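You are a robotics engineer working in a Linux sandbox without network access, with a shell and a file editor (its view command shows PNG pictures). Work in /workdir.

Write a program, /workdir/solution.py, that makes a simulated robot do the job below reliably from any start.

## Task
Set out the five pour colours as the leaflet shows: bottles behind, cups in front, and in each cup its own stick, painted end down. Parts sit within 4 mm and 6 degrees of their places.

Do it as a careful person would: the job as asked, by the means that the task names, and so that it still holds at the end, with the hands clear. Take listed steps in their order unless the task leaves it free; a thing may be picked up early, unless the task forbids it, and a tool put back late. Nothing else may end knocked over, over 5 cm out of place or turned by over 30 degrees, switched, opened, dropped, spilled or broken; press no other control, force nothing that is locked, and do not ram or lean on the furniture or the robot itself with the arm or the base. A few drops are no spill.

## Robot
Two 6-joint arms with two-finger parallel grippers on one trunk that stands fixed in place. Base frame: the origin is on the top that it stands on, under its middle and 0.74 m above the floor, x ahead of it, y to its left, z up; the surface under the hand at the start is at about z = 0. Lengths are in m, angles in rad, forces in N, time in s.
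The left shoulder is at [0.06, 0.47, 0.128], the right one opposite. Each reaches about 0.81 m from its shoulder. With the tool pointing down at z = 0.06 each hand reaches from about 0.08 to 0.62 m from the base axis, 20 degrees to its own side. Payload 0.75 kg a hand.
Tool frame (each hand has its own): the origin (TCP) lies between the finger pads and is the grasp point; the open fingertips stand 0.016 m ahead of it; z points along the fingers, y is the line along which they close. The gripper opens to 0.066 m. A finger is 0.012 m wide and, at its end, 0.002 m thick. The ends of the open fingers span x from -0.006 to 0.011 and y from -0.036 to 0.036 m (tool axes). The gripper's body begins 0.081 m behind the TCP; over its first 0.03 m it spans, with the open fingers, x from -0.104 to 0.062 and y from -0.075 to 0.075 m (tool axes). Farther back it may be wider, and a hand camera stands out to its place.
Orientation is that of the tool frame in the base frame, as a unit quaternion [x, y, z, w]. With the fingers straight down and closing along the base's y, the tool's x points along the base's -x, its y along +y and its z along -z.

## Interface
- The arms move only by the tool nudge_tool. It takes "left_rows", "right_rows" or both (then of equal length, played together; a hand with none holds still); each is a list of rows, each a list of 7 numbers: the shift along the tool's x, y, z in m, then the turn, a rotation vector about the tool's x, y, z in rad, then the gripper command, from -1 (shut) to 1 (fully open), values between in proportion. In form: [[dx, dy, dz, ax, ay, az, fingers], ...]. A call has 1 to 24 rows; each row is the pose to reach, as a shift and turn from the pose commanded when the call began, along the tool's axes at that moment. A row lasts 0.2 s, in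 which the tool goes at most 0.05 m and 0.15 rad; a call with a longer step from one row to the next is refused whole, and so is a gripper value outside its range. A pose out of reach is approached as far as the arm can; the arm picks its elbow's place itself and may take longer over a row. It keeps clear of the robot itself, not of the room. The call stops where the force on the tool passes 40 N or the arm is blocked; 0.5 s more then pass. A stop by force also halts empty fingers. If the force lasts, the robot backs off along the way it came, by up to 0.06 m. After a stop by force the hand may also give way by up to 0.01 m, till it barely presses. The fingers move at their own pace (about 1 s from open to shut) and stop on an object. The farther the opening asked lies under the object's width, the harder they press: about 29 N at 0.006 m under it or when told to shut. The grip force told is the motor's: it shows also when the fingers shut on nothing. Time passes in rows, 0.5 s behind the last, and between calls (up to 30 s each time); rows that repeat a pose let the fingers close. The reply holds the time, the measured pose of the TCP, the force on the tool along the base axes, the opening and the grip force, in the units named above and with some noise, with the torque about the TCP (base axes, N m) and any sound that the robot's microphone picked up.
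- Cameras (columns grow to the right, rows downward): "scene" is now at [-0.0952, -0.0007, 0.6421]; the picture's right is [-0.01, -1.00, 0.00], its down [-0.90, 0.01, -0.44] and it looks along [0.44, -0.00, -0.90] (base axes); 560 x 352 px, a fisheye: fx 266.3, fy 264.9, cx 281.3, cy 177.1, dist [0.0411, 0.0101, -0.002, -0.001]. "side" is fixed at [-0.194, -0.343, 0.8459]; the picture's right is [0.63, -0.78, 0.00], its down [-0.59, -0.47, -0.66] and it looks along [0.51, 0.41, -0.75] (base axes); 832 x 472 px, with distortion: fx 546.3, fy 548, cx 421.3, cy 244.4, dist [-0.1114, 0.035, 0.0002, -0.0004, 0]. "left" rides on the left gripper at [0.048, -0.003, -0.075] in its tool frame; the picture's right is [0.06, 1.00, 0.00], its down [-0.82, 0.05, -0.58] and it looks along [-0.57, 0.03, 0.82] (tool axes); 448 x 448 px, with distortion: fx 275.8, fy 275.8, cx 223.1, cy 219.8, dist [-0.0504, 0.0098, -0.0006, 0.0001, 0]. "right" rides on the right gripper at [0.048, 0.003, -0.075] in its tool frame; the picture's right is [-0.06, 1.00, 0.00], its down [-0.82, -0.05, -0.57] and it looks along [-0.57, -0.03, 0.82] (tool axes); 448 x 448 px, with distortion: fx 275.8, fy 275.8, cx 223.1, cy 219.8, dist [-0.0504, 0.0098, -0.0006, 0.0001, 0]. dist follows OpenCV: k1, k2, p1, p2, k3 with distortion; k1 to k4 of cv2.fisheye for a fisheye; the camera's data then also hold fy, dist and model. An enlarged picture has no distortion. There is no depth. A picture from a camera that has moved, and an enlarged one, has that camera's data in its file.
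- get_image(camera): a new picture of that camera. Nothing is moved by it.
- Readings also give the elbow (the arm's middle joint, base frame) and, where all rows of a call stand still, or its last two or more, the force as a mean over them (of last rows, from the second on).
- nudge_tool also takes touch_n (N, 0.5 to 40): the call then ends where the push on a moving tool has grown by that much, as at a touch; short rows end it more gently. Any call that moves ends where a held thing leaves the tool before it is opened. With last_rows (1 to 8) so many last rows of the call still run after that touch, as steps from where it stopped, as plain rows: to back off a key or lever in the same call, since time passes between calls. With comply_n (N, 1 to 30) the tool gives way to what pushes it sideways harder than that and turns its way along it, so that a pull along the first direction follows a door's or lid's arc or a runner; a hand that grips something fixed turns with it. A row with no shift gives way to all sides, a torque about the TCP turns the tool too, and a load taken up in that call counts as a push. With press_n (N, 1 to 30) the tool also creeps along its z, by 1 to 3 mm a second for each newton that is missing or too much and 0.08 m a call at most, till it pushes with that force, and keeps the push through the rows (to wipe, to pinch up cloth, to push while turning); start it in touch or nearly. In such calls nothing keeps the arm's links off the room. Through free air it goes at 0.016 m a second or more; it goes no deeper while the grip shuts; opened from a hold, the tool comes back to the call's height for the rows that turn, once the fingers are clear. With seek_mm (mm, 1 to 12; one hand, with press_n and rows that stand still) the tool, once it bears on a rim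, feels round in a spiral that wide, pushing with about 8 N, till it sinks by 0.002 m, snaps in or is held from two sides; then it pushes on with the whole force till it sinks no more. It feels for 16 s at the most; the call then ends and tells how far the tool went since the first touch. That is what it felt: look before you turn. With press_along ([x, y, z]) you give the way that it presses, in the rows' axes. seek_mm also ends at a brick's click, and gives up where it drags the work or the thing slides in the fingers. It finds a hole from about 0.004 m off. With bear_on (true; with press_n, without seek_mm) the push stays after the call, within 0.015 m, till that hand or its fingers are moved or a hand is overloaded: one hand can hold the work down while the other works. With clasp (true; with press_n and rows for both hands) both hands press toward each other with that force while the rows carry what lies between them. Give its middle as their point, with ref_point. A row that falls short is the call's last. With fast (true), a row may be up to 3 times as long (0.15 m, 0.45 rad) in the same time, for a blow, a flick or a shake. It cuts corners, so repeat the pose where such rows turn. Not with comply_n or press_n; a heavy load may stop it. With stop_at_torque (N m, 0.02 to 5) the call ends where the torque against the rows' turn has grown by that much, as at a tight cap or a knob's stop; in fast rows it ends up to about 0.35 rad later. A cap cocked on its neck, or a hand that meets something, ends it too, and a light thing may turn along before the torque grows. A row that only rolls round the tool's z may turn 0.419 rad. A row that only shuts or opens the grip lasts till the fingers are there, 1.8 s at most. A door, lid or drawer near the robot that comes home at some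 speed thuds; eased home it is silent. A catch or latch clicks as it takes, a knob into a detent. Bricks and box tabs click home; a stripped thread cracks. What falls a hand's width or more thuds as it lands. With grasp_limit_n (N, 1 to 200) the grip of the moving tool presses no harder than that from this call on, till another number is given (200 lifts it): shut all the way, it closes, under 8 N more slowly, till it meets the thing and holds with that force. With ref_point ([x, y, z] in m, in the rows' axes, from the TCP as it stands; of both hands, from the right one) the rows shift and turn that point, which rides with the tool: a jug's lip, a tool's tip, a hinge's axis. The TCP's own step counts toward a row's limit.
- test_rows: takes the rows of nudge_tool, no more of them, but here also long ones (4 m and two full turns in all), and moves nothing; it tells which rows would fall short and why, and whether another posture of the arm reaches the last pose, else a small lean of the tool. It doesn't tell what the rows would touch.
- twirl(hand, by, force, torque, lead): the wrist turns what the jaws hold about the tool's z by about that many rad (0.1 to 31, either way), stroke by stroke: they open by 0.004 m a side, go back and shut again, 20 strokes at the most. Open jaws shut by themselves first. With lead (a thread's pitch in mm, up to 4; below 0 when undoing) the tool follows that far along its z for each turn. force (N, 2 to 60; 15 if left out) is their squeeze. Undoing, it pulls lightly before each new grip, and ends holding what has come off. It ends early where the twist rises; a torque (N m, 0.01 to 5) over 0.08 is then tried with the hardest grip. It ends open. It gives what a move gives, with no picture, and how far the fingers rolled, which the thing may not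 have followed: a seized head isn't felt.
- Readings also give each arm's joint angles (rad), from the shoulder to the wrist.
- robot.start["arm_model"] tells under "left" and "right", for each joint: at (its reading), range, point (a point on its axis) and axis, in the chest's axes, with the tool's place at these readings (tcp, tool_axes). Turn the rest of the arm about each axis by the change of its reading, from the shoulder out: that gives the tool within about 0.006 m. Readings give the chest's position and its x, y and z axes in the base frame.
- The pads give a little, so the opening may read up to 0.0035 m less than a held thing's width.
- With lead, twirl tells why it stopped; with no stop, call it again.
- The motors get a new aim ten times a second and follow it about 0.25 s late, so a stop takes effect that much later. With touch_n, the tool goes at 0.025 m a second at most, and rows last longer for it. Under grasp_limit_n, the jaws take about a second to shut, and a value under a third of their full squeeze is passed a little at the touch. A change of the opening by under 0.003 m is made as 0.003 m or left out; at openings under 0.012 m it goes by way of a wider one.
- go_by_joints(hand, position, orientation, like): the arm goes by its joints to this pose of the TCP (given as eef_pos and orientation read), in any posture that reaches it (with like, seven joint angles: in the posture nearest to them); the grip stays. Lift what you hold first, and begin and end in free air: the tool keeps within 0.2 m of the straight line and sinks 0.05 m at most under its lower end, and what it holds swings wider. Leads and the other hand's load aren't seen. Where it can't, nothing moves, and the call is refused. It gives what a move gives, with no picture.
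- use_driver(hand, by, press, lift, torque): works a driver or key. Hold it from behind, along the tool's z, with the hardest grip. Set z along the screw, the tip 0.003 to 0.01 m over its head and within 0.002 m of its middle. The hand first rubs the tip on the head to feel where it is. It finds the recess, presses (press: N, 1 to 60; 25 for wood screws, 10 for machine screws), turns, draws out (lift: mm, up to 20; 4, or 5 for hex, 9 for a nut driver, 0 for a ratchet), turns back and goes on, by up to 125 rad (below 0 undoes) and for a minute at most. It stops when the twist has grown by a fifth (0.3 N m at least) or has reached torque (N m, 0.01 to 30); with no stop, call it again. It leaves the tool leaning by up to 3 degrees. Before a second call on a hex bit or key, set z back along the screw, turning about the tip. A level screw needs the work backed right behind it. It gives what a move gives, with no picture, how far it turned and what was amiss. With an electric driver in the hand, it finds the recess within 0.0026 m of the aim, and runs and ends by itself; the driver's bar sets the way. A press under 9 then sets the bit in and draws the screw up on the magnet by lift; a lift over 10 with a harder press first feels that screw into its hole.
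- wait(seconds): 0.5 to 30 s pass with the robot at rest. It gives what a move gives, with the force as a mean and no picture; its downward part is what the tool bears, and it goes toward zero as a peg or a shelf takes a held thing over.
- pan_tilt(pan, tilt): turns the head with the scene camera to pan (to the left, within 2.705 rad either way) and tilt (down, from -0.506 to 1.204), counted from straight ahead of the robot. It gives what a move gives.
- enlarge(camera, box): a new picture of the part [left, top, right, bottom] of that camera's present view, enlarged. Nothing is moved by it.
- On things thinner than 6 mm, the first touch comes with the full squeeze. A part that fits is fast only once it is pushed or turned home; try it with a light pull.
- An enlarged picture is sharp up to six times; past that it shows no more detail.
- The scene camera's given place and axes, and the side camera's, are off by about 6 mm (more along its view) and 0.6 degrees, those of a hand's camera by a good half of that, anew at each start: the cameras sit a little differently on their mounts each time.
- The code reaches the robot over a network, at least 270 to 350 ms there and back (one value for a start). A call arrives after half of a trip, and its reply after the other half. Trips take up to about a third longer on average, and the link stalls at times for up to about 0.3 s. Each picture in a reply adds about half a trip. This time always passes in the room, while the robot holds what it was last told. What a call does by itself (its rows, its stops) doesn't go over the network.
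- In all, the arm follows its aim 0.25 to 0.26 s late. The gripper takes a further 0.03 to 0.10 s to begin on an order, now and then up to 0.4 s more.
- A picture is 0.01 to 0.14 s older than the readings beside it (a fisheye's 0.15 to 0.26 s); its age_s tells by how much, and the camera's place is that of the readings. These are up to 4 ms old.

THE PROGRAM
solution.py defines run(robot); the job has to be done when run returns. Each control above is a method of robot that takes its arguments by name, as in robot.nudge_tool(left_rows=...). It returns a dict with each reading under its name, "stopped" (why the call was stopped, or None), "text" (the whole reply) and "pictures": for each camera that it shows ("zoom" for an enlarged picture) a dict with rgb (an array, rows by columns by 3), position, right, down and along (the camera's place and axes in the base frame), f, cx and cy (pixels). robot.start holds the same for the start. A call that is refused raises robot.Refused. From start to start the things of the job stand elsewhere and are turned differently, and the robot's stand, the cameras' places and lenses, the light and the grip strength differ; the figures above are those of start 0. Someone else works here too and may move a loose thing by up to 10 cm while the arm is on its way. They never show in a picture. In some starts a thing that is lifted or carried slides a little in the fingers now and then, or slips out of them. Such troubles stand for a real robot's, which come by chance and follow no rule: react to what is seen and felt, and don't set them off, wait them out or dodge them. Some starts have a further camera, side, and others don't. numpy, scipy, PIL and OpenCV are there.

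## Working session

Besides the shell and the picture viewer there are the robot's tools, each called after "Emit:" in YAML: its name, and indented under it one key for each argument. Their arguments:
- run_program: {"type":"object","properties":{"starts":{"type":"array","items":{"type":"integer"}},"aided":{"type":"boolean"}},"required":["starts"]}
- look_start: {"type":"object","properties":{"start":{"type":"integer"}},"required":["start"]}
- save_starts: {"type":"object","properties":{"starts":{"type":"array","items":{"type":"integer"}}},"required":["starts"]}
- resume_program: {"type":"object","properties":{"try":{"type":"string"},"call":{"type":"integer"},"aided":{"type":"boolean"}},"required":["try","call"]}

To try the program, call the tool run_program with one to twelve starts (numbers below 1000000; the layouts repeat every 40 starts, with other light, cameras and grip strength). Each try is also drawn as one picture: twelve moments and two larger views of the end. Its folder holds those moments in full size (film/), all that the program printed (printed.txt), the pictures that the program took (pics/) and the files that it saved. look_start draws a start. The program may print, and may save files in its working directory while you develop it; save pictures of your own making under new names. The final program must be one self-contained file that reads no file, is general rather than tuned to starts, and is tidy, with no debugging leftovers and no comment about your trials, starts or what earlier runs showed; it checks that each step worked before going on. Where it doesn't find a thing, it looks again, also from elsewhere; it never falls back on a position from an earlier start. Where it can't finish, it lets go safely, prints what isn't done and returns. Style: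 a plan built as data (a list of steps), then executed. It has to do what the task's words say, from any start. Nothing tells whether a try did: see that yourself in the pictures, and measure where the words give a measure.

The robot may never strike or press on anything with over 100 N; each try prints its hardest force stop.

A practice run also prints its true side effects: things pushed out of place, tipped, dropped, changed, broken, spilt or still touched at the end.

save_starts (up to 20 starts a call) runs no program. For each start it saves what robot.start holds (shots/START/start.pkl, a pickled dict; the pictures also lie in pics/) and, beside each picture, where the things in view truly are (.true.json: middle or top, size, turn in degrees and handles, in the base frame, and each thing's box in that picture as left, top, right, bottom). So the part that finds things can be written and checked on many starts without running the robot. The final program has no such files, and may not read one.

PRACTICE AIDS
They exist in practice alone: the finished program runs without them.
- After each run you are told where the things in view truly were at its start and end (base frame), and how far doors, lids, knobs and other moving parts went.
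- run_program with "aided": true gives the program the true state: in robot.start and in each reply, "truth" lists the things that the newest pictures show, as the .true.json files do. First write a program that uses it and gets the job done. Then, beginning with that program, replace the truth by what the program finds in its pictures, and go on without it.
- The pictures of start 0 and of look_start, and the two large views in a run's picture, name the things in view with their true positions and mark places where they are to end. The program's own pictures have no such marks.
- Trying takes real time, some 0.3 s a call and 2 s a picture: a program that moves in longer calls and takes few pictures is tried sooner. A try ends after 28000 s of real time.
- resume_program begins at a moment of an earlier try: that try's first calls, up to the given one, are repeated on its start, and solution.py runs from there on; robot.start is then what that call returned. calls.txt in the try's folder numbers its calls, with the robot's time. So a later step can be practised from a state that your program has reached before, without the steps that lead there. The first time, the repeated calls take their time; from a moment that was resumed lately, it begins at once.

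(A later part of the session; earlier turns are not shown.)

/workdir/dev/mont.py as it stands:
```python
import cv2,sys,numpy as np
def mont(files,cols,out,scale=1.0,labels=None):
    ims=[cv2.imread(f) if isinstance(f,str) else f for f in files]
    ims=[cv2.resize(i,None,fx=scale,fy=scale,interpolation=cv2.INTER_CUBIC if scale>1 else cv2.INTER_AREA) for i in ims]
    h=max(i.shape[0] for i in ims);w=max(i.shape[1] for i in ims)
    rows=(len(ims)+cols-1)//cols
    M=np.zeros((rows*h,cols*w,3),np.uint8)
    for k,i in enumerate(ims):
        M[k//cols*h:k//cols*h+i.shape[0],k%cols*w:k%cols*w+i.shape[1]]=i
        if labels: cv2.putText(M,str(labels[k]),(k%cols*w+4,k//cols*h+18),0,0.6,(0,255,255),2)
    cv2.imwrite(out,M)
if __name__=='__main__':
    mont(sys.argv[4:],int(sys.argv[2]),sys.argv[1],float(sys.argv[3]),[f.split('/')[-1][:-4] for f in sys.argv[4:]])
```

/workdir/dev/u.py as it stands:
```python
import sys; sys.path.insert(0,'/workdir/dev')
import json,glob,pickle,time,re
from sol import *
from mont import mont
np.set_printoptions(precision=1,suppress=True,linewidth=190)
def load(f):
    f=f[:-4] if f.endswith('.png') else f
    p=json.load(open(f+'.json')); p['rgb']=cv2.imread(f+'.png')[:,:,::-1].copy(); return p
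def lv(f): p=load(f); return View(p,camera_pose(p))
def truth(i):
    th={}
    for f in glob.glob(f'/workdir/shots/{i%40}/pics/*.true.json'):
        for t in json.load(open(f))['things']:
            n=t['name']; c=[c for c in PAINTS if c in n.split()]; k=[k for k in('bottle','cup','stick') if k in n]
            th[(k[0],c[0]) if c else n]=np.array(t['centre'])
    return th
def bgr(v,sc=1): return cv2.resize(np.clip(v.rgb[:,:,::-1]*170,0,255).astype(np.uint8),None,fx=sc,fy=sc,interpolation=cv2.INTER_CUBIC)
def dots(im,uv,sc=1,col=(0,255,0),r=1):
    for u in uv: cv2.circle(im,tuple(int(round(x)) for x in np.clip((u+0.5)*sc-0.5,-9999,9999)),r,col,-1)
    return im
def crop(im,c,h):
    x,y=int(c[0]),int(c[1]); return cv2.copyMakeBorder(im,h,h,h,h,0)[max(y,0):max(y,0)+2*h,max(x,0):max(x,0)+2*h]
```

```bash
cd /workdir/dev; cat exp1.py off.py; ls -la /workdir/runs; grep -n -E "PICK|PLACE|HANDOVER|TROUBLE|STEP" /workdir/runs/011_start6/log.txt | tail -40
```

```text
def run(robot):
    import pickle
    robot=Spy(robot); job=Job(robot); D=[]
    _fo=Arm.follow
    def follow(s,path,free=True):
        q0,sl=s.q,s.slack.copy(); _fo(s,path,free)
        D.append(dict(side=s.side,q0=q0,path=np.array(path),slack=sl,aim=posture(s.side,s.command),q=s.q,clock=DEV['clock'],tag=DEV.get('tag'),reply={k:v for k,v in DEV['reply'].items() if k.startswith(s.side)}))
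    Arm.follow=follow
    for arm in job.arms[:1]:
        sg=1 if arm.side=='left' else -1
        for (x,y,t) in [(0.33,0.3,0),(0.33,0.1,0.0),(0.33,-0.1,0.5),(0.13,0,0),(0.25,0.5,0)]:
            y*=sg; yaw=np.arctan2(y-.47*sg,x-.06)
            T=pose([x,y,0.2],about(Z,yaw)@about(Y,-t)@DOWN); foot=np.array([0,0,0.07]); DEV['tag']='travel'
            job.travel(arm,shifted(T,0.012*Z)); DEV['tag']='settle'
            for k in range(6):
                goal=arm.joints_for(T); run=arm.joints_for(shifted(T,-0.008*Z))-goal; back=goal-np.copysign(np.maximum(abs(run),0.004),run)
                arm.follow([back,back,*np.linspace(back,goal,4)[1:]],free=k==0)
            for k in range(3):
                DEV['tag']='wait'; q0=arm.q; arm.note(robot.wait(seconds=0.5 if k<2 else 4))
                D.append(dict(D[-1],q=arm.q,tag='wait',reply={k:v for k,v in DEV['reply'].items() if k.startswith(arm.side)}))
    pickle.dump(D,open('follow.pkl','wb'))
# offline world from truth
from u import *
import sol
class FakeRobot:
    def __init__(s,i): s.start=pickle.load(open(f'/workdir/shots/{i}/start.pkl','rb'))
def world(i):
    th=truth(i); sc=Scene(None); shift=th['stick','teal'][1]-0.037
    sc.tray=pose([0.2955,0.15+shift,0]); sc.rack=pose([0.455,-0.043+shift,0]); sc.order=list(PAINTS)
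    for f in glob.glob(f'/workdir/shots/{i}/pics/*.true.json'):
        for t in json.load(open(f))['things']:
            if 'leaflet' in t['name']: sc.card=pose(np.array(t['centre'])*[1,1,0],about(Z,np.radians(t['yaw']+90)))@pose(-X*0.0965)
    if sc.card is None: sc.card=pose([0.545,0.15+shift,0])
    for k,t in sc.things.items(): t.T=pose(th[k]*[1,1,0]+Z*RACK_FLOOR*(k[0]=='stick')) if k in th else None
    r=FakeRobot(i); arms=[Arm(r,s) for s in('left','right')]
    for a in arms: a.q=a.joints_for(pose([0.25,0.52*np.sign(SHOULDERS[a.side][1]),0.28],DOWN))
    return sc,arms,shift
def goal_of(sc,kind,col):
    if kind=='stick': return Goal(sc.tray@pose(socket_centre('cup',col)+[0,-0.012,0.004],about(X,-STICK_LEAN)@about(Z,np.pi/2)),np.array([0,0.012,0.08]))
    return Goal(sc.tray@pose(socket_centre(kind,col)),Z*(RINGS[kind].top-BOARD_TOP+0.008))
def tilt(g): return round(np.degrees(np.arctan2(-g[2,0],-g[2,2])))
if __name__=='__main__':
  for i in map(int,sys.argv[1:]):
    sc,arms,shift=world(i); print('layout',i,round(shift,2),[len(viewpoints(a,sc.tray,sc.solids(),5)) for a in arms]); t0=time.time()
    for kind,cols in(('bottle',(2,3,1,4,0)),('cup',(4,3,2,1,0)),('stick',(1,2,3,0,4))):
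        o=[]
        for c in cols:
            t=sc.things[kind,sc.order[c]]; g=goal_of(sc,kind,c); S=sc.solids(t)
            if t.T is None: continue
            ch=transfer(arms,t,t.T,g,S); s='%s %s %s %.1f'%(t.colour[:3],ch.arm.side[0] if ch.cost<9e9 else '-',tilt(ch.grasp) if ch.cost<9e9 else '',ch.cost)
            if ch.cost>1.5:
                if kind=='stick':
                    a=transfer(arms[1:],t,t.T,None,S,GIVING)
                    if a.cost<9e9:
                        m,P=meeting(a.arm,inv(a.grasp),arms[0],g,S); s+=' H(%d %.1f %s %.1f %s)'%(tilt(a.grasp),a.cost,tilt(m.grasp) if P is not None else '',m.cost,None if P is None else (P[:3,3]*100).round().astype(int).tolist())
                    else: s+=' H none'
                else:
                    R=[]
                    for sp in free_spots(t,g,S)[:2]:
                        a=transfer(arms,t,t.T,sp,S); b=transfer(arms,t,sp.T,g,S); R.append((a.cost+b.cost,a,b,sp))
                    c_,a,b,sp=min(R,key=lambda r:r[0]); s+=' R(%s)'%('none' if c_>9e9 else '%s%d %s%d %.1f %s'%(a.arm.side[0],tilt(a.grasp),b.arm.side[0],tilt(b.grasp),c_,(sp.T[:2,3]*100).round().astype(int).tolist()))
            o.append(s); t.T=g.T
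        print('  ',' | '.join(o))
    print('   t',round(time.time()-t0,1))
total 92
drwxr-xr-x 23 agent agent 4096 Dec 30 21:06 .
drwxr-xr-x  7 agent agent 4096 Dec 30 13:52 ..
drwxr-xr-x  4 agent agent 4096 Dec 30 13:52 003_start0
drwxr-xr-x  4 agent agent 4096 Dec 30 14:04 004_start0
drwxr-xr-x  4 agent agent 4096 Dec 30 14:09 005_start0
drwxr-xr-x  4 agent agent 4096 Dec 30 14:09 005_start3
drwxr-xr-x  4 agent agent 4096 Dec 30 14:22 006_start41
drwxr-xr-x  4 agent agent 4096 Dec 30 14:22 006_start42
drwxr-xr-x  4 agent agent 4096 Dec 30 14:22 006_start44
drwxr-xr-x  4 agent agent 4096 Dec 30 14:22 006_start45
drwxr-xr-x  4 agent agent 4096 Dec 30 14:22 006_start47
drwxr-xr-x  4 agent agent 4096 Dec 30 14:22 006_start49
drwxr-xr-x  4 agent agent 4096 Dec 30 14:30 007_start0
drwxr-xr-x  5 agent agent 4096 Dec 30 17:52 008_start0
drwxr-xr-x  5 agent agent 4096 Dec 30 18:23 009_start0
drwxr-xr-x  6 agent agent 4096 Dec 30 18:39 010_start0
drwxr-xr-x  6 agent agent 4096 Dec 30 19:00 011_start0
drwxr-xr-x  6 agent agent 4096 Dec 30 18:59 011_start2
drwxr-xr-x  6 agent agent 4096 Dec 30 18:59 011_start6
drwxr-xr-x  6 agent agent 4096 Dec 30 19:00 011_start9
drwxr-xr-x  4 agent agent 4096 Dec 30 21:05 012_start2
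drwxr-xr-x  4 agent agent 4096 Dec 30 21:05 012_start9
drwxr-xr-x  4 agent agent 4096 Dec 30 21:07 013_start9
181:162/333s STEP Step(kind='bottle', colour='gold', column=4) real 244
182:163/333s  PICK right the gold bottle tilt -0 [ 338.6 -285.9    0. ] err [-0.8  0.5  0. ] tilt 0.0/0
193:174/357s  PLACE right the gold bottle [327.5 -56.4  12. ]
210:187/381s STEP Step(kind='bottle', colour='copper', column=0) real 281
211:188/381s  PICK right the copper bottle tilt -0 [ 176.3 -271.9    0. ] err [-0.   0.8  0. ] tilt 0.0/0
222:198/401s  PLACE right the copper bottle [130.  -0.   0.]
239:212/424s  PICK left the copper bottle tilt -0 [128.5  -1.3   0.3] err [-1.1 -0.3  0.3] tilt 0.3/0
255:230/464s  PLACE left the copper bottle [326.9 263.6  12. ]
272:244/491s STEP Step(kind='cup', colour='gold', column=4) real 354
273:245/491s  PICK left the gold cup tilt 10 [237.5 497.    0. ] err [ 0.5  1.5 -0. ] tilt 0.0/0
284:255/511s  PLACE left the gold cup [255.5 -56.5  12. ]
301:270/547s STEP Step(kind='cup', colour='berry', column=3) real 401
302:271/547s  PICK left the berry cup tilt 10 [250.6 408.5   0. ] err [ 0.5  1.  -0. ] tilt 0.0/0
312:281/570s  PLACE left the berry cup [255.3  23.5  12. ]
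329:295/597s STEP Step(kind='cup', colour='violet', column=2) real 435
330:296/597s  PICK left the violet cup tilt 10 [426.4 200.9   0. ] err [-0.1 -0.8 -0. ] tilt 0.0/0
340:305/615s  PLACE left the violet cup [255.2 103.5  12. ]
357:318/641s STEP Step(kind='cup', colour='teal', column=1) real 470
358:319/641s  PICK left the teal cup tilt 10 [398.2 542.2   0. ] err [ 0.3  0.5 -0. ] tilt 0.0/0
368:329/662s  PLACE left the teal cup [255.  183.5  12. ]
385:343/690s STEP Step(kind='cup', colour='copper', column=0) real 506
386:344/690s  PICK left the copper cup tilt 10 [390.8 402.    0. ] err [ 0.6  2.3 -0. ] tilt 0.0/0
397:354/710s  PLACE left the copper cup [254.9 263.5  12. ]
414:367/732s STEP Step(kind='stick', colour='teal', column=1) real 535
415:368/732s  PICK left the teal stick tilt -30 [450.4  -8.2   6. ] err [-0.5  1.  -0. ] tilt 0.0/3
430:385/763s  PLACE left the teal stick [255.1 171.5  16. ]
451:403/798s STEP Step(kind='stick', colour='violet', column=2) real 587
452:404/798s  PICK right the violet stick tilt 58 [ 450.9 -168.     6. ] err [-0.2  1.2  0. ] tilt 0.0/3
463:417/824s  HANDOVER right
483:440/877s  PLACE left the violet stick [255.2  91.5  16. ]
499:454/902s STEP Step(kind='stick', colour='copper', column=0) real 683
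500:455/902s  PICK right the copper stick tilt 58 [ 451.2 -128.8    6. ] err [0.1 0.4 0. ] tilt 0.0/3
511:469/932s  HANDOVER right
526:487/977s  PLACE left the copper stick [254.9 251.5  16. ]
542:502/1004s STEP Step(kind='stick', colour='gold', column=4) real 773
543:503/1004s  PICK right the gold stick tilt 30 [451.  -88.1   6. ] err [ 0.   1.1 -0. ] tilt 0.0/3
556:519/1036s  PLACE right the gold stick [255.5 -68.5  16. ]
572:534/1066s STEP Step(kind='stick', colour='berry', column=3) real 820
573:535/1066s  PICK left the berry stick tilt -45 [450.3 -44.6   6. ] err [-0.7 -0.4 -0. ] tilt 0.0/3
584:550/1099s  PLACE left the berry stick [255.3  11.5  16. ]
```

```bash
cd /workdir/runs/011_start6; ls . film; sed -n 414,610p log.txt | cut -c1-170 | head -90
```

```text
.:
calls.txt
film
film.png
fits
log.txt
pics
printed.txt
rec.pkl
solution.py
states

film:
00_0s.png
01_79s.png
02_132s.png
03_228s.png
04_382s.png
05_528s.png
06_598s.png
07_691s.png
08_815s.png
09_1005s.png
10_1067s.png
11_1157s.png
367/732s STEP Step(kind='stick', colour='teal', column=1) real 535
368/732s  PICK left the teal stick tilt -30 [450.4  -8.2   6. ] err [-0.5  1.  -0. ] tilt 0.0/3
369/732s    fit stick_teal 53 0.96 moved [ 1.6  2.9 -0.6 47.7 -6.5 10.7] err [ 0.7  0.2 -0.7] tilt 2.8/3
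372/746s    travel left [450.8  18.1 152.5] miss [-0.2 -1.   4.1 -2.5 -2.3  8.6]
375/749s       glide l [-0.8  0.4 -1.2 -0.9  3.5  1.5] F [-7.4  9.7 -2.4] w 26.0
376/752s       glide l [-1.7 -0.3  1.  -2.2  3.6 -4.5] F [-8.2  9.4 -1.7] w 26.0
377/753s       glide l [  1.2  -0.6   1.9 -11.3  -7.8  -4.9] F [-0.1 -0.1 -0.2] w 26.0
378/754s       glide l [-0.3 -1.1  3.8 -5.1 -4.6 -2.4] F [ 7.1 -7.5  1. ] w 26.0
379/756s       glide l [ 0.1  0.7  1.1  6.4 -6.3  3.9] F [-3.8  2.5 -3.8] w 26.0
380/757s       glide l [ 0.4  0.6  1.9  5.1 -5.5  0.9] F [ 5.1 -4.2 -1.4] w 26.0
381/759s       glide l [ 0.1 -0.3  2.  -5.4 -0.8  0.9] F [ 7.2 -5.8 -0.6] w 26.0
382/761s    fingers left 0.9 33.1 [ 3.4 -4.2  0.6]
383/763s       glide l [ 1.   0.7  1.  -3.   0.9 -0.2] F [ 2.2 -1.9  2.3] w 0.8
385/763s    fit stick_teal 55 1.00 moved [ 1.   0.  -0.3  3.7 -3.7  4.8] err [-0.2 -0.5 -2.3] tilt 3.2/3
385/763s    fit stick_teal 55 1.00 moved [ 1.   0.1 -0.1  3.8 -3.8  4.7] err [-0.2 -0.5 -2.3] tilt 3.2/3
385/763s    hold True [-1.1 -1.   2.3  5.5 -3.7 -2.5]
385/763s  PLACE left the teal stick [255.1 171.5  16. ]
389/779s    travel left [261.6 230.3 199.9] miss [-0.7  0.3 -4.2  1.3 17.4 -3. ]
391/779s    fit stick_teal 23 0.42 moved [ -0.7  -0.4   1.2  -4.4 -17.2 -10. ] err [-1.5 -0.7  0.7] tilt 25.3/25
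391/779s    fit stick_teal 26 0.45 moved [  0.4  -0.6  -0.5  -2.4 -14.2  -0.4] err [ 0.6 -0.7 -0.2] tilt 25.0/25
391/779s    hold True [  0.6   0.1  -3.5  -7.  -31.4  14.6]
391/779s    fit tray_outline 20 0.56 moved [ 0.9  0.5 -2.   5.4 -7.  16.3] 
391/779s    learn left False [ 0.  0.  0. -0.  0. -0.] [-4, 3, -1, 2, -5, -2, -3, 4, 0, 20, 8, -47, 1, 0, -1, -2, -4, 0]
392/782s       glide l [-1.7 -2.1  0.3  0.9 16.  -3.4] F [-4.6  2.  -0.6] w 0.8
393/784s       glide l [ 0.6 -0.3  1.1 -2.  -2.1 -0.6] F [-5.5  3.  -1.7] w 0.8
394/785s       glide l [-0.4  1.  -0.9 -1.8 -4.4 -0.2] F [-5.1  2.5 -2.2] w 0.8
395/786s       glide l [ 0.3  0.2  0.  -3.8 -6.2  0.8] F [ 5.7 -3.2  0. ] w 0.8
397/786s    fit stick_teal 28 0.51 moved [ -1.   -0.3   1.2  -4.4   5.1 -20.3] err [-2.1  0.4  1. ] tilt 24.7/25
397/786s    fit stick_teal 28 0.51 moved [ -1.2  -0.4   1.2  -4.5   9.  -22.2] err [-2.1  0.4  1. ] tilt 24.7/25
397/786s    hold True [ 0.4  0.1 -0.3 -9.2  3.1 13.6]
397/786s    fit tray_outline 21 0.50 moved [ 0.6  1.6 -0.7 57.2 13.6 23.7] 
397/786s    learn left False [ 0.  0.  0.  0.  0. -0.] [-4, 3, -1, 2, -5, -2, -3, 4, 0, 20, 8, -47, 1, 0, -1, -2, -4, 0]
398/789s       glide l [ 0.2 -0.3 -0.3  0.6  3.2 -4.4] F [ 6.7 -4.1  0.8] w 0.8
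399/792s       glide l [ 0.   0.2 -0.1  1.1  0.5  4.6] F [ 1.5 -0.2  3.9] w 0.8
400/795s       glide l [-0.6 -0.3 -1.1  4.5 -0.2  6.1] F [0.4 2.5 6.8] w 0.8
401/796s    fingers left 29.8 0.1 [ 1.7 -0.8  2.5]
402/798s       glide l [ 1.  -0.1  2.7 -1.  -5.5 -5.7] F [ 0.6 -1.2 -4.2] w 29.8
403/798s STEP Step(kind='stick', colour='violet', column=2) real 587
404/798s  PICK right the violet stick tilt 58 [ 450.9 -168.     6. ] err [-0.2  1.2  0. ] tilt 0.0/3
406/806s    travel left [247.4 516.1 285.6] miss [ 2.6  0.9 -5.6 -4.2 16.7  4. ]
407/806s    fit stick_violet 55 1.00 moved [ -1.9   4.3   0.3  49.8  15.2 -46.9] err [-1.4  0.6  0.3] tilt 3.0/3
409/814s    travel right [ 446.4 -216.8   94.2] miss [ 1.8  0.8 -0.1  6.1 -0.4 -4.5]
412/817s       glide r [ 0.4  0.1  0.8 -2.3 -0.7 -7. ] F [-5.5 -1.7  1.1] w 25.6
413/820s       glide r [-0.4 -0.7  0.  -0.7 -4.1  6.8] F [-4.8 -1.5  1. ] w 25.6
414/822s    fingers right 0.8 32.6 [-5.1 -1.8  1.7]
415/824s       glide r [  0.5   0.8  11.6   9.1 -15.8   0.4] F [ 1.3  1.3 -5. ] w 1.1
417/824s    fit stick_violet 52 0.93 moved [-1.8  0.9  0.5 13.4 18.  -5.8] err [-1.6 -0.4  0.7] tilt 4.4/4
417/824s    fit stick_violet 52 0.93 moved [-1.8  0.7  0.6  9.5 17.6 -5.6] err [-1.6 -0.4  0.6] tilt 4.3/4
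417/824s    hold True [ -0.7   1.9   1.   -4.4 -22.6  18.9]
417/824s  HANDOVER right
420/839s    travel right [160.1  88.3 122.3] miss [ 1.5 -0.2  1.2 -1.3 -1.  -5.4]
421/839s    fit stick_violet 32 0.71 moved [ -1.5  -0.7   2.3 -14.3   7.6  -1.3] err [-1.2 -0.3  0.9] tilt 0.3/1
421/839s    fit stick_violet 41 0.75 moved [ -0.7  -0.8   1.4 -14.5  -3.2  -0.2] err [-1.1 -0.2 -1. ] tilt 0.9/1
421/839s    hold True [-0.8 -0.2 -0.8  4.1  0.2 -4.1]
424/848s    travel left [147.8 113.3 213.1] miss [ 0.3 -0.3 -0.2 -2.7 -4.7 -3. ]
426/851s       glide l [-0.3  0.2  0.7  4.8  1.6 -4.1] F [-0.5  0.5  2.5] w 25.9
427/853s       glide l [ 0.8  0.4 -0.5 -4.9 -1.6 -1.3] F [-0.2 -0.4  3. ] w 25.9
428/854s       glide l [-0.3  0.   1.1 -3.4 -2.9 -0.7] F [-0.8 -2.   3. ] w 25.9
429/856s       glide l [ 1.1  0.   2.1 -1.6 -4.6 -2.9] F [ 1.  -2.2  1. ] w 25.9
430/857s       glide l [-1.2 -1.3  2.4 -7.5  2.3 -0.7] F [ 0.6 -0.5 -1.9] w 25.9
431/859s       glide l [ 0.7  1.3 -0.4  3.   2.9 -0.2] F [ 0.3  0.4 -3.7] w 25.9
432/860s       glide l [ 1.1  0.5  1.   1.5 -6.8 -2. ] F [ 1.7 -5.4  0.3] w 25.9
434/863s    fingers left 0.8 33.3 [ 1.6 -5.6  0.8]
435/864s    fingers right 30.1 0.1 [-0.1  0.6  0.1]
436/866s       glide r [ 1.7 -3.  10.9 16.4 -6.1 -0.9] F [ 2.8  8.9 -2.3] w 30.1
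437/866s    fit stick_violet 44 0.92 moved [-0.5 -0.8  0.8 -7.1  0.1  0.7] err [-1.3 -0.5  1.8] tilt 0.3/1
437/866s    fit stick_violet 44 0.92 moved [-0.5 -0.6  1.7 -7.  -0.2  0.8] err [-1.3 -0.5  1.7] tilt 0.3/1
437/866s    hold True [ 1.6 -0.8 -2.   2.2  3.4 -2. ]
440/877s    travel right [ 244.7 -515.5  284.8] miss [ 5.3 -1.5 -4.8  7.5 17.3 -3.3]
440/877s  PLACE left the violet stick [255.2  91.5  16. ]
442/883s    travel left [254.8 149.2 192.1] miss [ 0.7 -0.1  0.7  0.3 -2.8 -2.3]
444/883s    fit stick_violet 19 0.37 moved [  0.6  -0.7  -0.2  -1.6 -25.7  -2.1] err [-2.3  0.4  3.1] tilt 25.0/24
444/883s    fit stick_violet 15 0.29 moved [  0.1  -2.9  -4.   -3.5 -23.6  -5.1] err [-2.5  0.4  3.7] tilt 25.1/24
444/883s    hold True [  0.2   0.2  -0.3   5.2 -12.4  11.6]
444/883s    fit tray_outline 115 0.69 moved [ 1.2  0.1 -0.  -0.8  3.1  6.9] 
444/883s    learn left True [-0.3  0.2  0.2 -0.  -0.1  0.1] [-4, 3, -2, 2, -5, -1, -3, 4, 0, 20, 7, -46, 1, 0, -1, -2, -4, 0]
445/886s       glide l [ 0.  -0.2  0.4 -2.1  2.8  1.9] F [-2.   4.5 -1.7] w 0.8
446/888s       glide l [-0.4 -0.5  0.6 -1.4 -2.3 -1. ] F [-0.7  1.  -1.9] w 0.8
447/889s       glide l [-0.6 -0.8 -0.5 -3.3 -2.4 -1.6] F [ 0.7  0.3 -4.4] w 0.8
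448/891s       glide l [-0.4 -0.3 -0.6  1.9 -2.5 -4.4] F [ 2.7 -5.5  1.4] w 0.8
449/892s       glide l [0.7 1.  0.2 0.7 3.7 6.7] F [-0.2 -1.5  3.1] w 0.8
450/895s       glide l [-0.3 -0.8 -1.   3.6  3.6 -1.1] F [ 0.1 -0.3  3.7] w 0.8
451/898s       glide l [-1.6  0.4 -3.1 11.3  8.  -0.2] F [-0.2  2.5  6.6] w 0.8
452/900s    fingers left 29.8 0.0 [ 0.   0.3 -2.2]
453/902s       glide l [-0.7  0.2 -1.4  2.2  1.5 -2. ] F [ 2.4 -2.6 -3.3] w 29.8
454/902s STEP Step(kind='stick', colour='copper', column=0) real 683
455/902s  PICK right the copper stick tilt 58 [ 451.2 -128.8    6. ] err [0.1 0.4 0. ] tilt 0.0/3
458/914s    travel left [248.1 516.  280.2] miss [ 1.9  1.  -0.2  1.4 10.8  4.3]
459/914s    fit stick_copper 53 0.95 moved [ -2.4   4.8   0.5  48.2  13.7 -37.2] err [-1.5  0.4  0.4] tilt 2.9/3
461/922s    travel right [ 448.8 -177.3   95. ] miss [-0.5  1.1 -0.6  5.7  3.   2.8]
```

View /workdir/runs/011_start6/film.png

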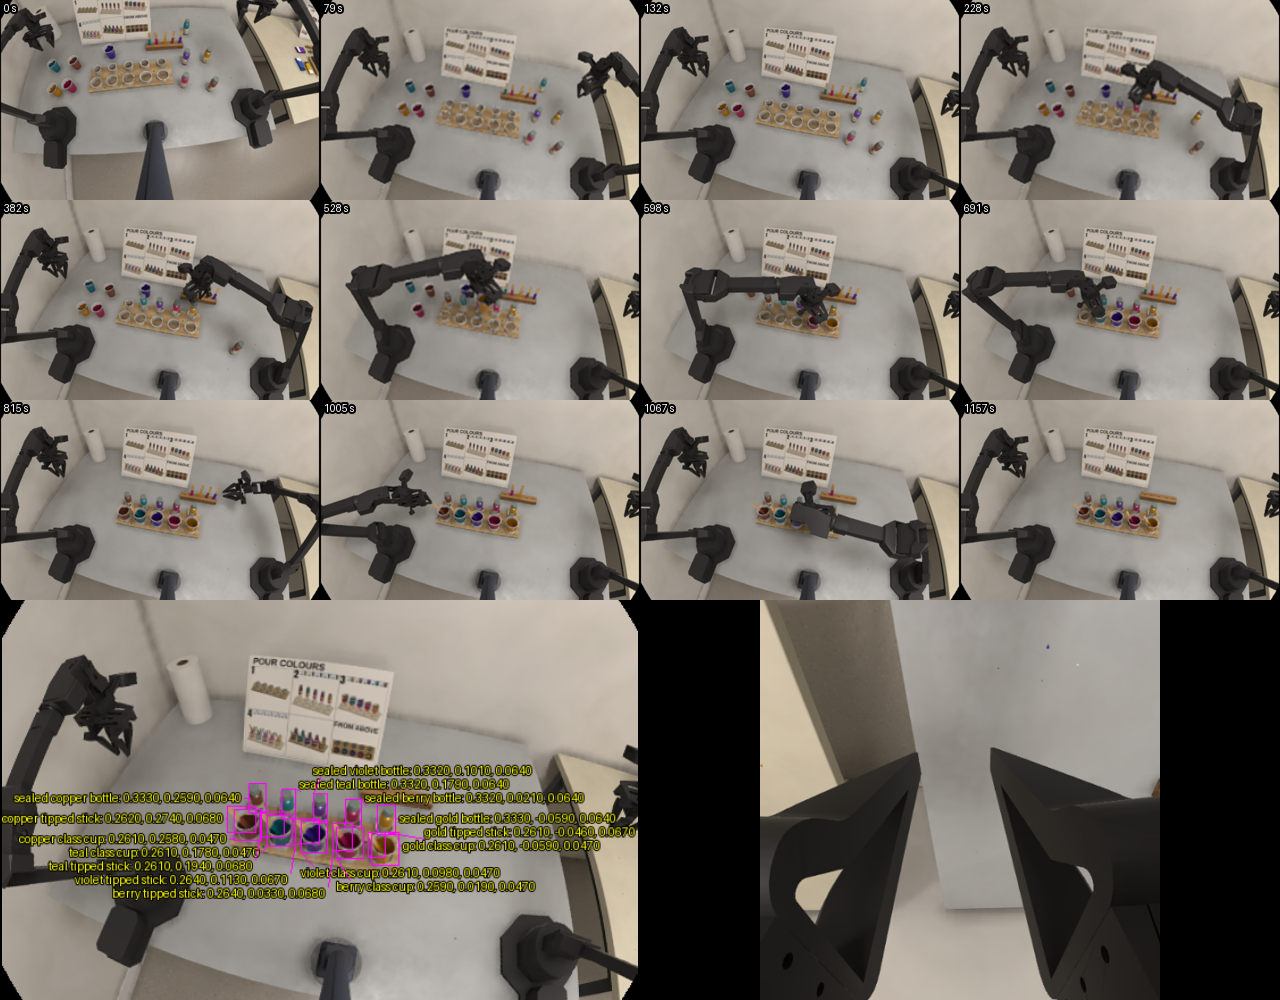

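```bash
cd /workdir/dev; cat u.py; python3 - <<'E'
import pickle
R=pickle.load(open('/workdir/runs/011_start6/rec.pkl','rb'))
for k,v in R[-1]['truth'].items(): print(k,{a:b for a,b in v.items() if a not in('box','name')})
E
cat /workdir/start0/pics/000_scene.true.json 2>/dev/null | head -c 1500; ls /workdir/start0/pics /workdir/shots/0/pics
```

```text
import sys; sys.path.insert(0,'/workdir/dev')
import json,glob,pickle,time,re
from sol import *
from mont import mont
np.set_printoptions(precision=1,suppress=True,linewidth=190)
def load(f):
    f=f[:-4] if f.endswith('.png') else f
    p=json.load(open(f+'.json')); p['rgb']=cv2.imread(f+'.png')[:,:,::-1].copy(); return p
def lv(f): p=load(f); return View(p,camera_pose(p))
def truth(i):
    th={}
    for f in glob.glob(f'/workdir/shots/{i%40}/pics/*.true.json'):
        for t in json.load(open(f))['things']:
            n=t['name']; c=[c for c in PAINTS if c in n.split()]; k=[k for k in('bottle','cup','stick') if k in n]
            th[(k[0],c[0]) if c else n]=np.array(t['centre'])
    return th
def bgr(v,sc=1): return cv2.resize(np.clip(v.rgb[:,:,::-1]*170,0,255).astype(np.uint8),None,fx=sc,fy=sc,interpolation=cv2.INTER_CUBIC)
def dots(im,uv,sc=1,col=(0,255,0),r=1):
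    for u in uv: cv2.circle(im,tuple(int(round(x)) for x in np.clip((u+0.5)*sc-0.5,-9999,9999)),r,col,-1)
    return im
def crop(im,c,h):
    x,y=int(c[0]),int(c[1]); return cv2.copyMakeBorder(im,h,h,h,h,0)[max(y,0):max(y,0)+2*h,max(x,0):max(x,0)+2*h]
('bottle', 'copper') {'centre': [0.333, 0.259, 0.064], 'size': [0.033, 0.033, 0.104], 'yaw': 173.0, 'tilt': 0, 'foot_top_z': [0.012, 0.116], 'call': 572}
('cup', 'copper') {'centre': [0.261, 0.258, 0.047], 'size': [0.056, 0.056, 0.07], 'yaw': -126.0, 'tilt': 0, 'foot_top_z': [0.012, 0.082], 'call': 572}
('stick', 'copper') {'centre': [0.262, 0.274, 0.068], 'size': [0.014, 0.002, 0.114], 'yaw': -3.0, 'tilt': 26, 'foot_top_z': [0.016, 0.12], 'call': 572}
('bottle', 'teal') {'centre': [0.332, 0.179, 0.064], 'size': [0.033, 0.033, 0.104], 'yaw': 88.0, 'tilt': 0, 'foot_top_z': [0.012, 0.116], 'call': 572}
('cup', 'teal') {'centre': [0.261, 0.178, 0.047], 'size': [0.056, 0.056, 0.07], 'yaw': -63.0, 'tilt': 0, 'foot_top_z': [0.012, 0.082], 'call': 572}
('stick', 'teal') {'centre': [0.261, 0.194, 0.068], 'size': [0.014, 0.002, 0.114], 'yaw': 179.0, 'tilt': 26, 'foot_top_z': [0.016, 0.119], 'call': 572}
('bottle', 'violet') {'centre': [0.332, 0.101, 0.064], 'size': [0.033, 0.033, 0.104], 'yaw': -38.0, 'tilt': 0, 'foot_top_z': [0.012, 0.116], 'call': 572}
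('cup', 'violet') {'centre': [0.261, 0.098, 0.047], 'size': [0.056, 0.056, 0.07], 'yaw': 29.0, 'tilt': 0, 'foot_top_z': [0.012, 0.082], 'call': 572}
('stick', 'violet') {'centre': [0.264, 0.113, 0.067], 'size': [0.014, 0.002, 0.114], 'yaw': -5.0, 'tilt': 27, 'foot_top_z': [0.016, 0.119], 'call': 572}
('bottle', 'berry') {'centre': [0.332, 0.021, 0.064], 'size': [0.033, 0.033, 0.104], 'yaw': -43.0, 'tilt': 0, 'foot_top_z': [0.012, 0.116], 'call': 572}
('cup', 'berry') {'centre': [0.259, 0.019, 0.047], 'size': [0.056, 0.056, 0.07], 'yaw': 159.0, 'tilt': 0, 'foot_top_z': [0.012, 0.082], 'call': 572}
('stick', 'berry') {'centre': [0.264, 0.033, 0.068], 'size': [0.014, 0.002, 0.114], 'yaw': -14.0, 'tilt': 26, 'foot_top_z': [0.016, 0.119], 'call': 572}
('bottle', 'gold') {'centre': [0.333, -0.059, 0.064], 'size': [0.033, 0.033, 0.104], 'yaw': -49.0, 'tilt': 0, 'foot_top_z': [0.012, 0.116], 'call': 572}
('cup', 'gold') {'centre': [0.261, -0.059, 0.047], 'size': [0.056, 0.056, 0.07], 'yaw': 169.0, 'tilt': 0, 'foot_top_z': [0.012, 0.082], 'call': 572}
('stick', 'gold') {'centre': [0.261, -0.046, 0.067], 'size': [0.014, 0.002, 0.114], 'yaw': -179.0, 'tilt': 29, 'foot_top_z': [0.016, 0.117], 'call': 572}
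kitchen roll {'centre': [0.72, 0.65, 0.115], 'size': [0.112, 0.112, 0.23], 'yaw': -70.0, 'tilt': 0, 'foot_top_z': [0.0, 0.23], 'call': 329}
colours leaflet {'centre': [0.636, 0.18, 0.133], 'size': [0.42, 0.193, 0.265], 'yaw': -94.0, 'tilt': 0, 'foot_top_z': [0.0, 0.265], 'call': 572}
/workdir/shots/0/pics:
000_left.json
000_left.png
000_left.true.json
000_right.json
000_right.png
000_right.true.json
000_scene.json
000_scene.png
000_scene.true.json
000_side.json
000_side.png
000_side.true.json

/workdir/start0/pics:
000_left.json
000_left.png
000_right.json
000_right.png
000_scene.json
000_scene.png
000_side.json
000_side.png
```

View /workdir/start0/pics/000_side.png

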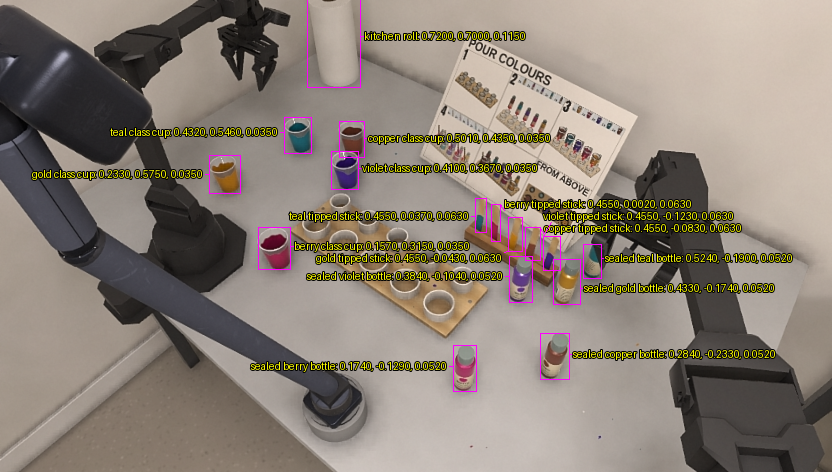

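```bash
cd /workdir/runs/011_start6; ls fits | grep stick; cd /workdir/dev; python3 mont.py m.png 3 0.45 $(ls /workdir/runs/011_start6/fits/*stick* | sed -n '3p;7p;9p;13p;17p;20p')
```

```text
369_stick_teal.jpg
385_stick_teal.jpg
391_stick_teal.jpg
397_stick_teal.jpg
407_stick_violet.jpg
417_stick_violet.jpg
421_stick_violet.jpg
437_stick_violet.jpg
444_stick_violet.jpg
459_stick_copper.jpg
469_stick_copper.jpg
473_stick_copper.jpg
484_stick_copper.jpg
492_stick_copper.jpg
507_stick_gold.jpg
519_stick_gold.jpg
524_stick_gold.jpg
539_stick_berry.jpg
550_stick_berry.jpg
558_stick_berry.jpg
562_stick_berry.jpg
```

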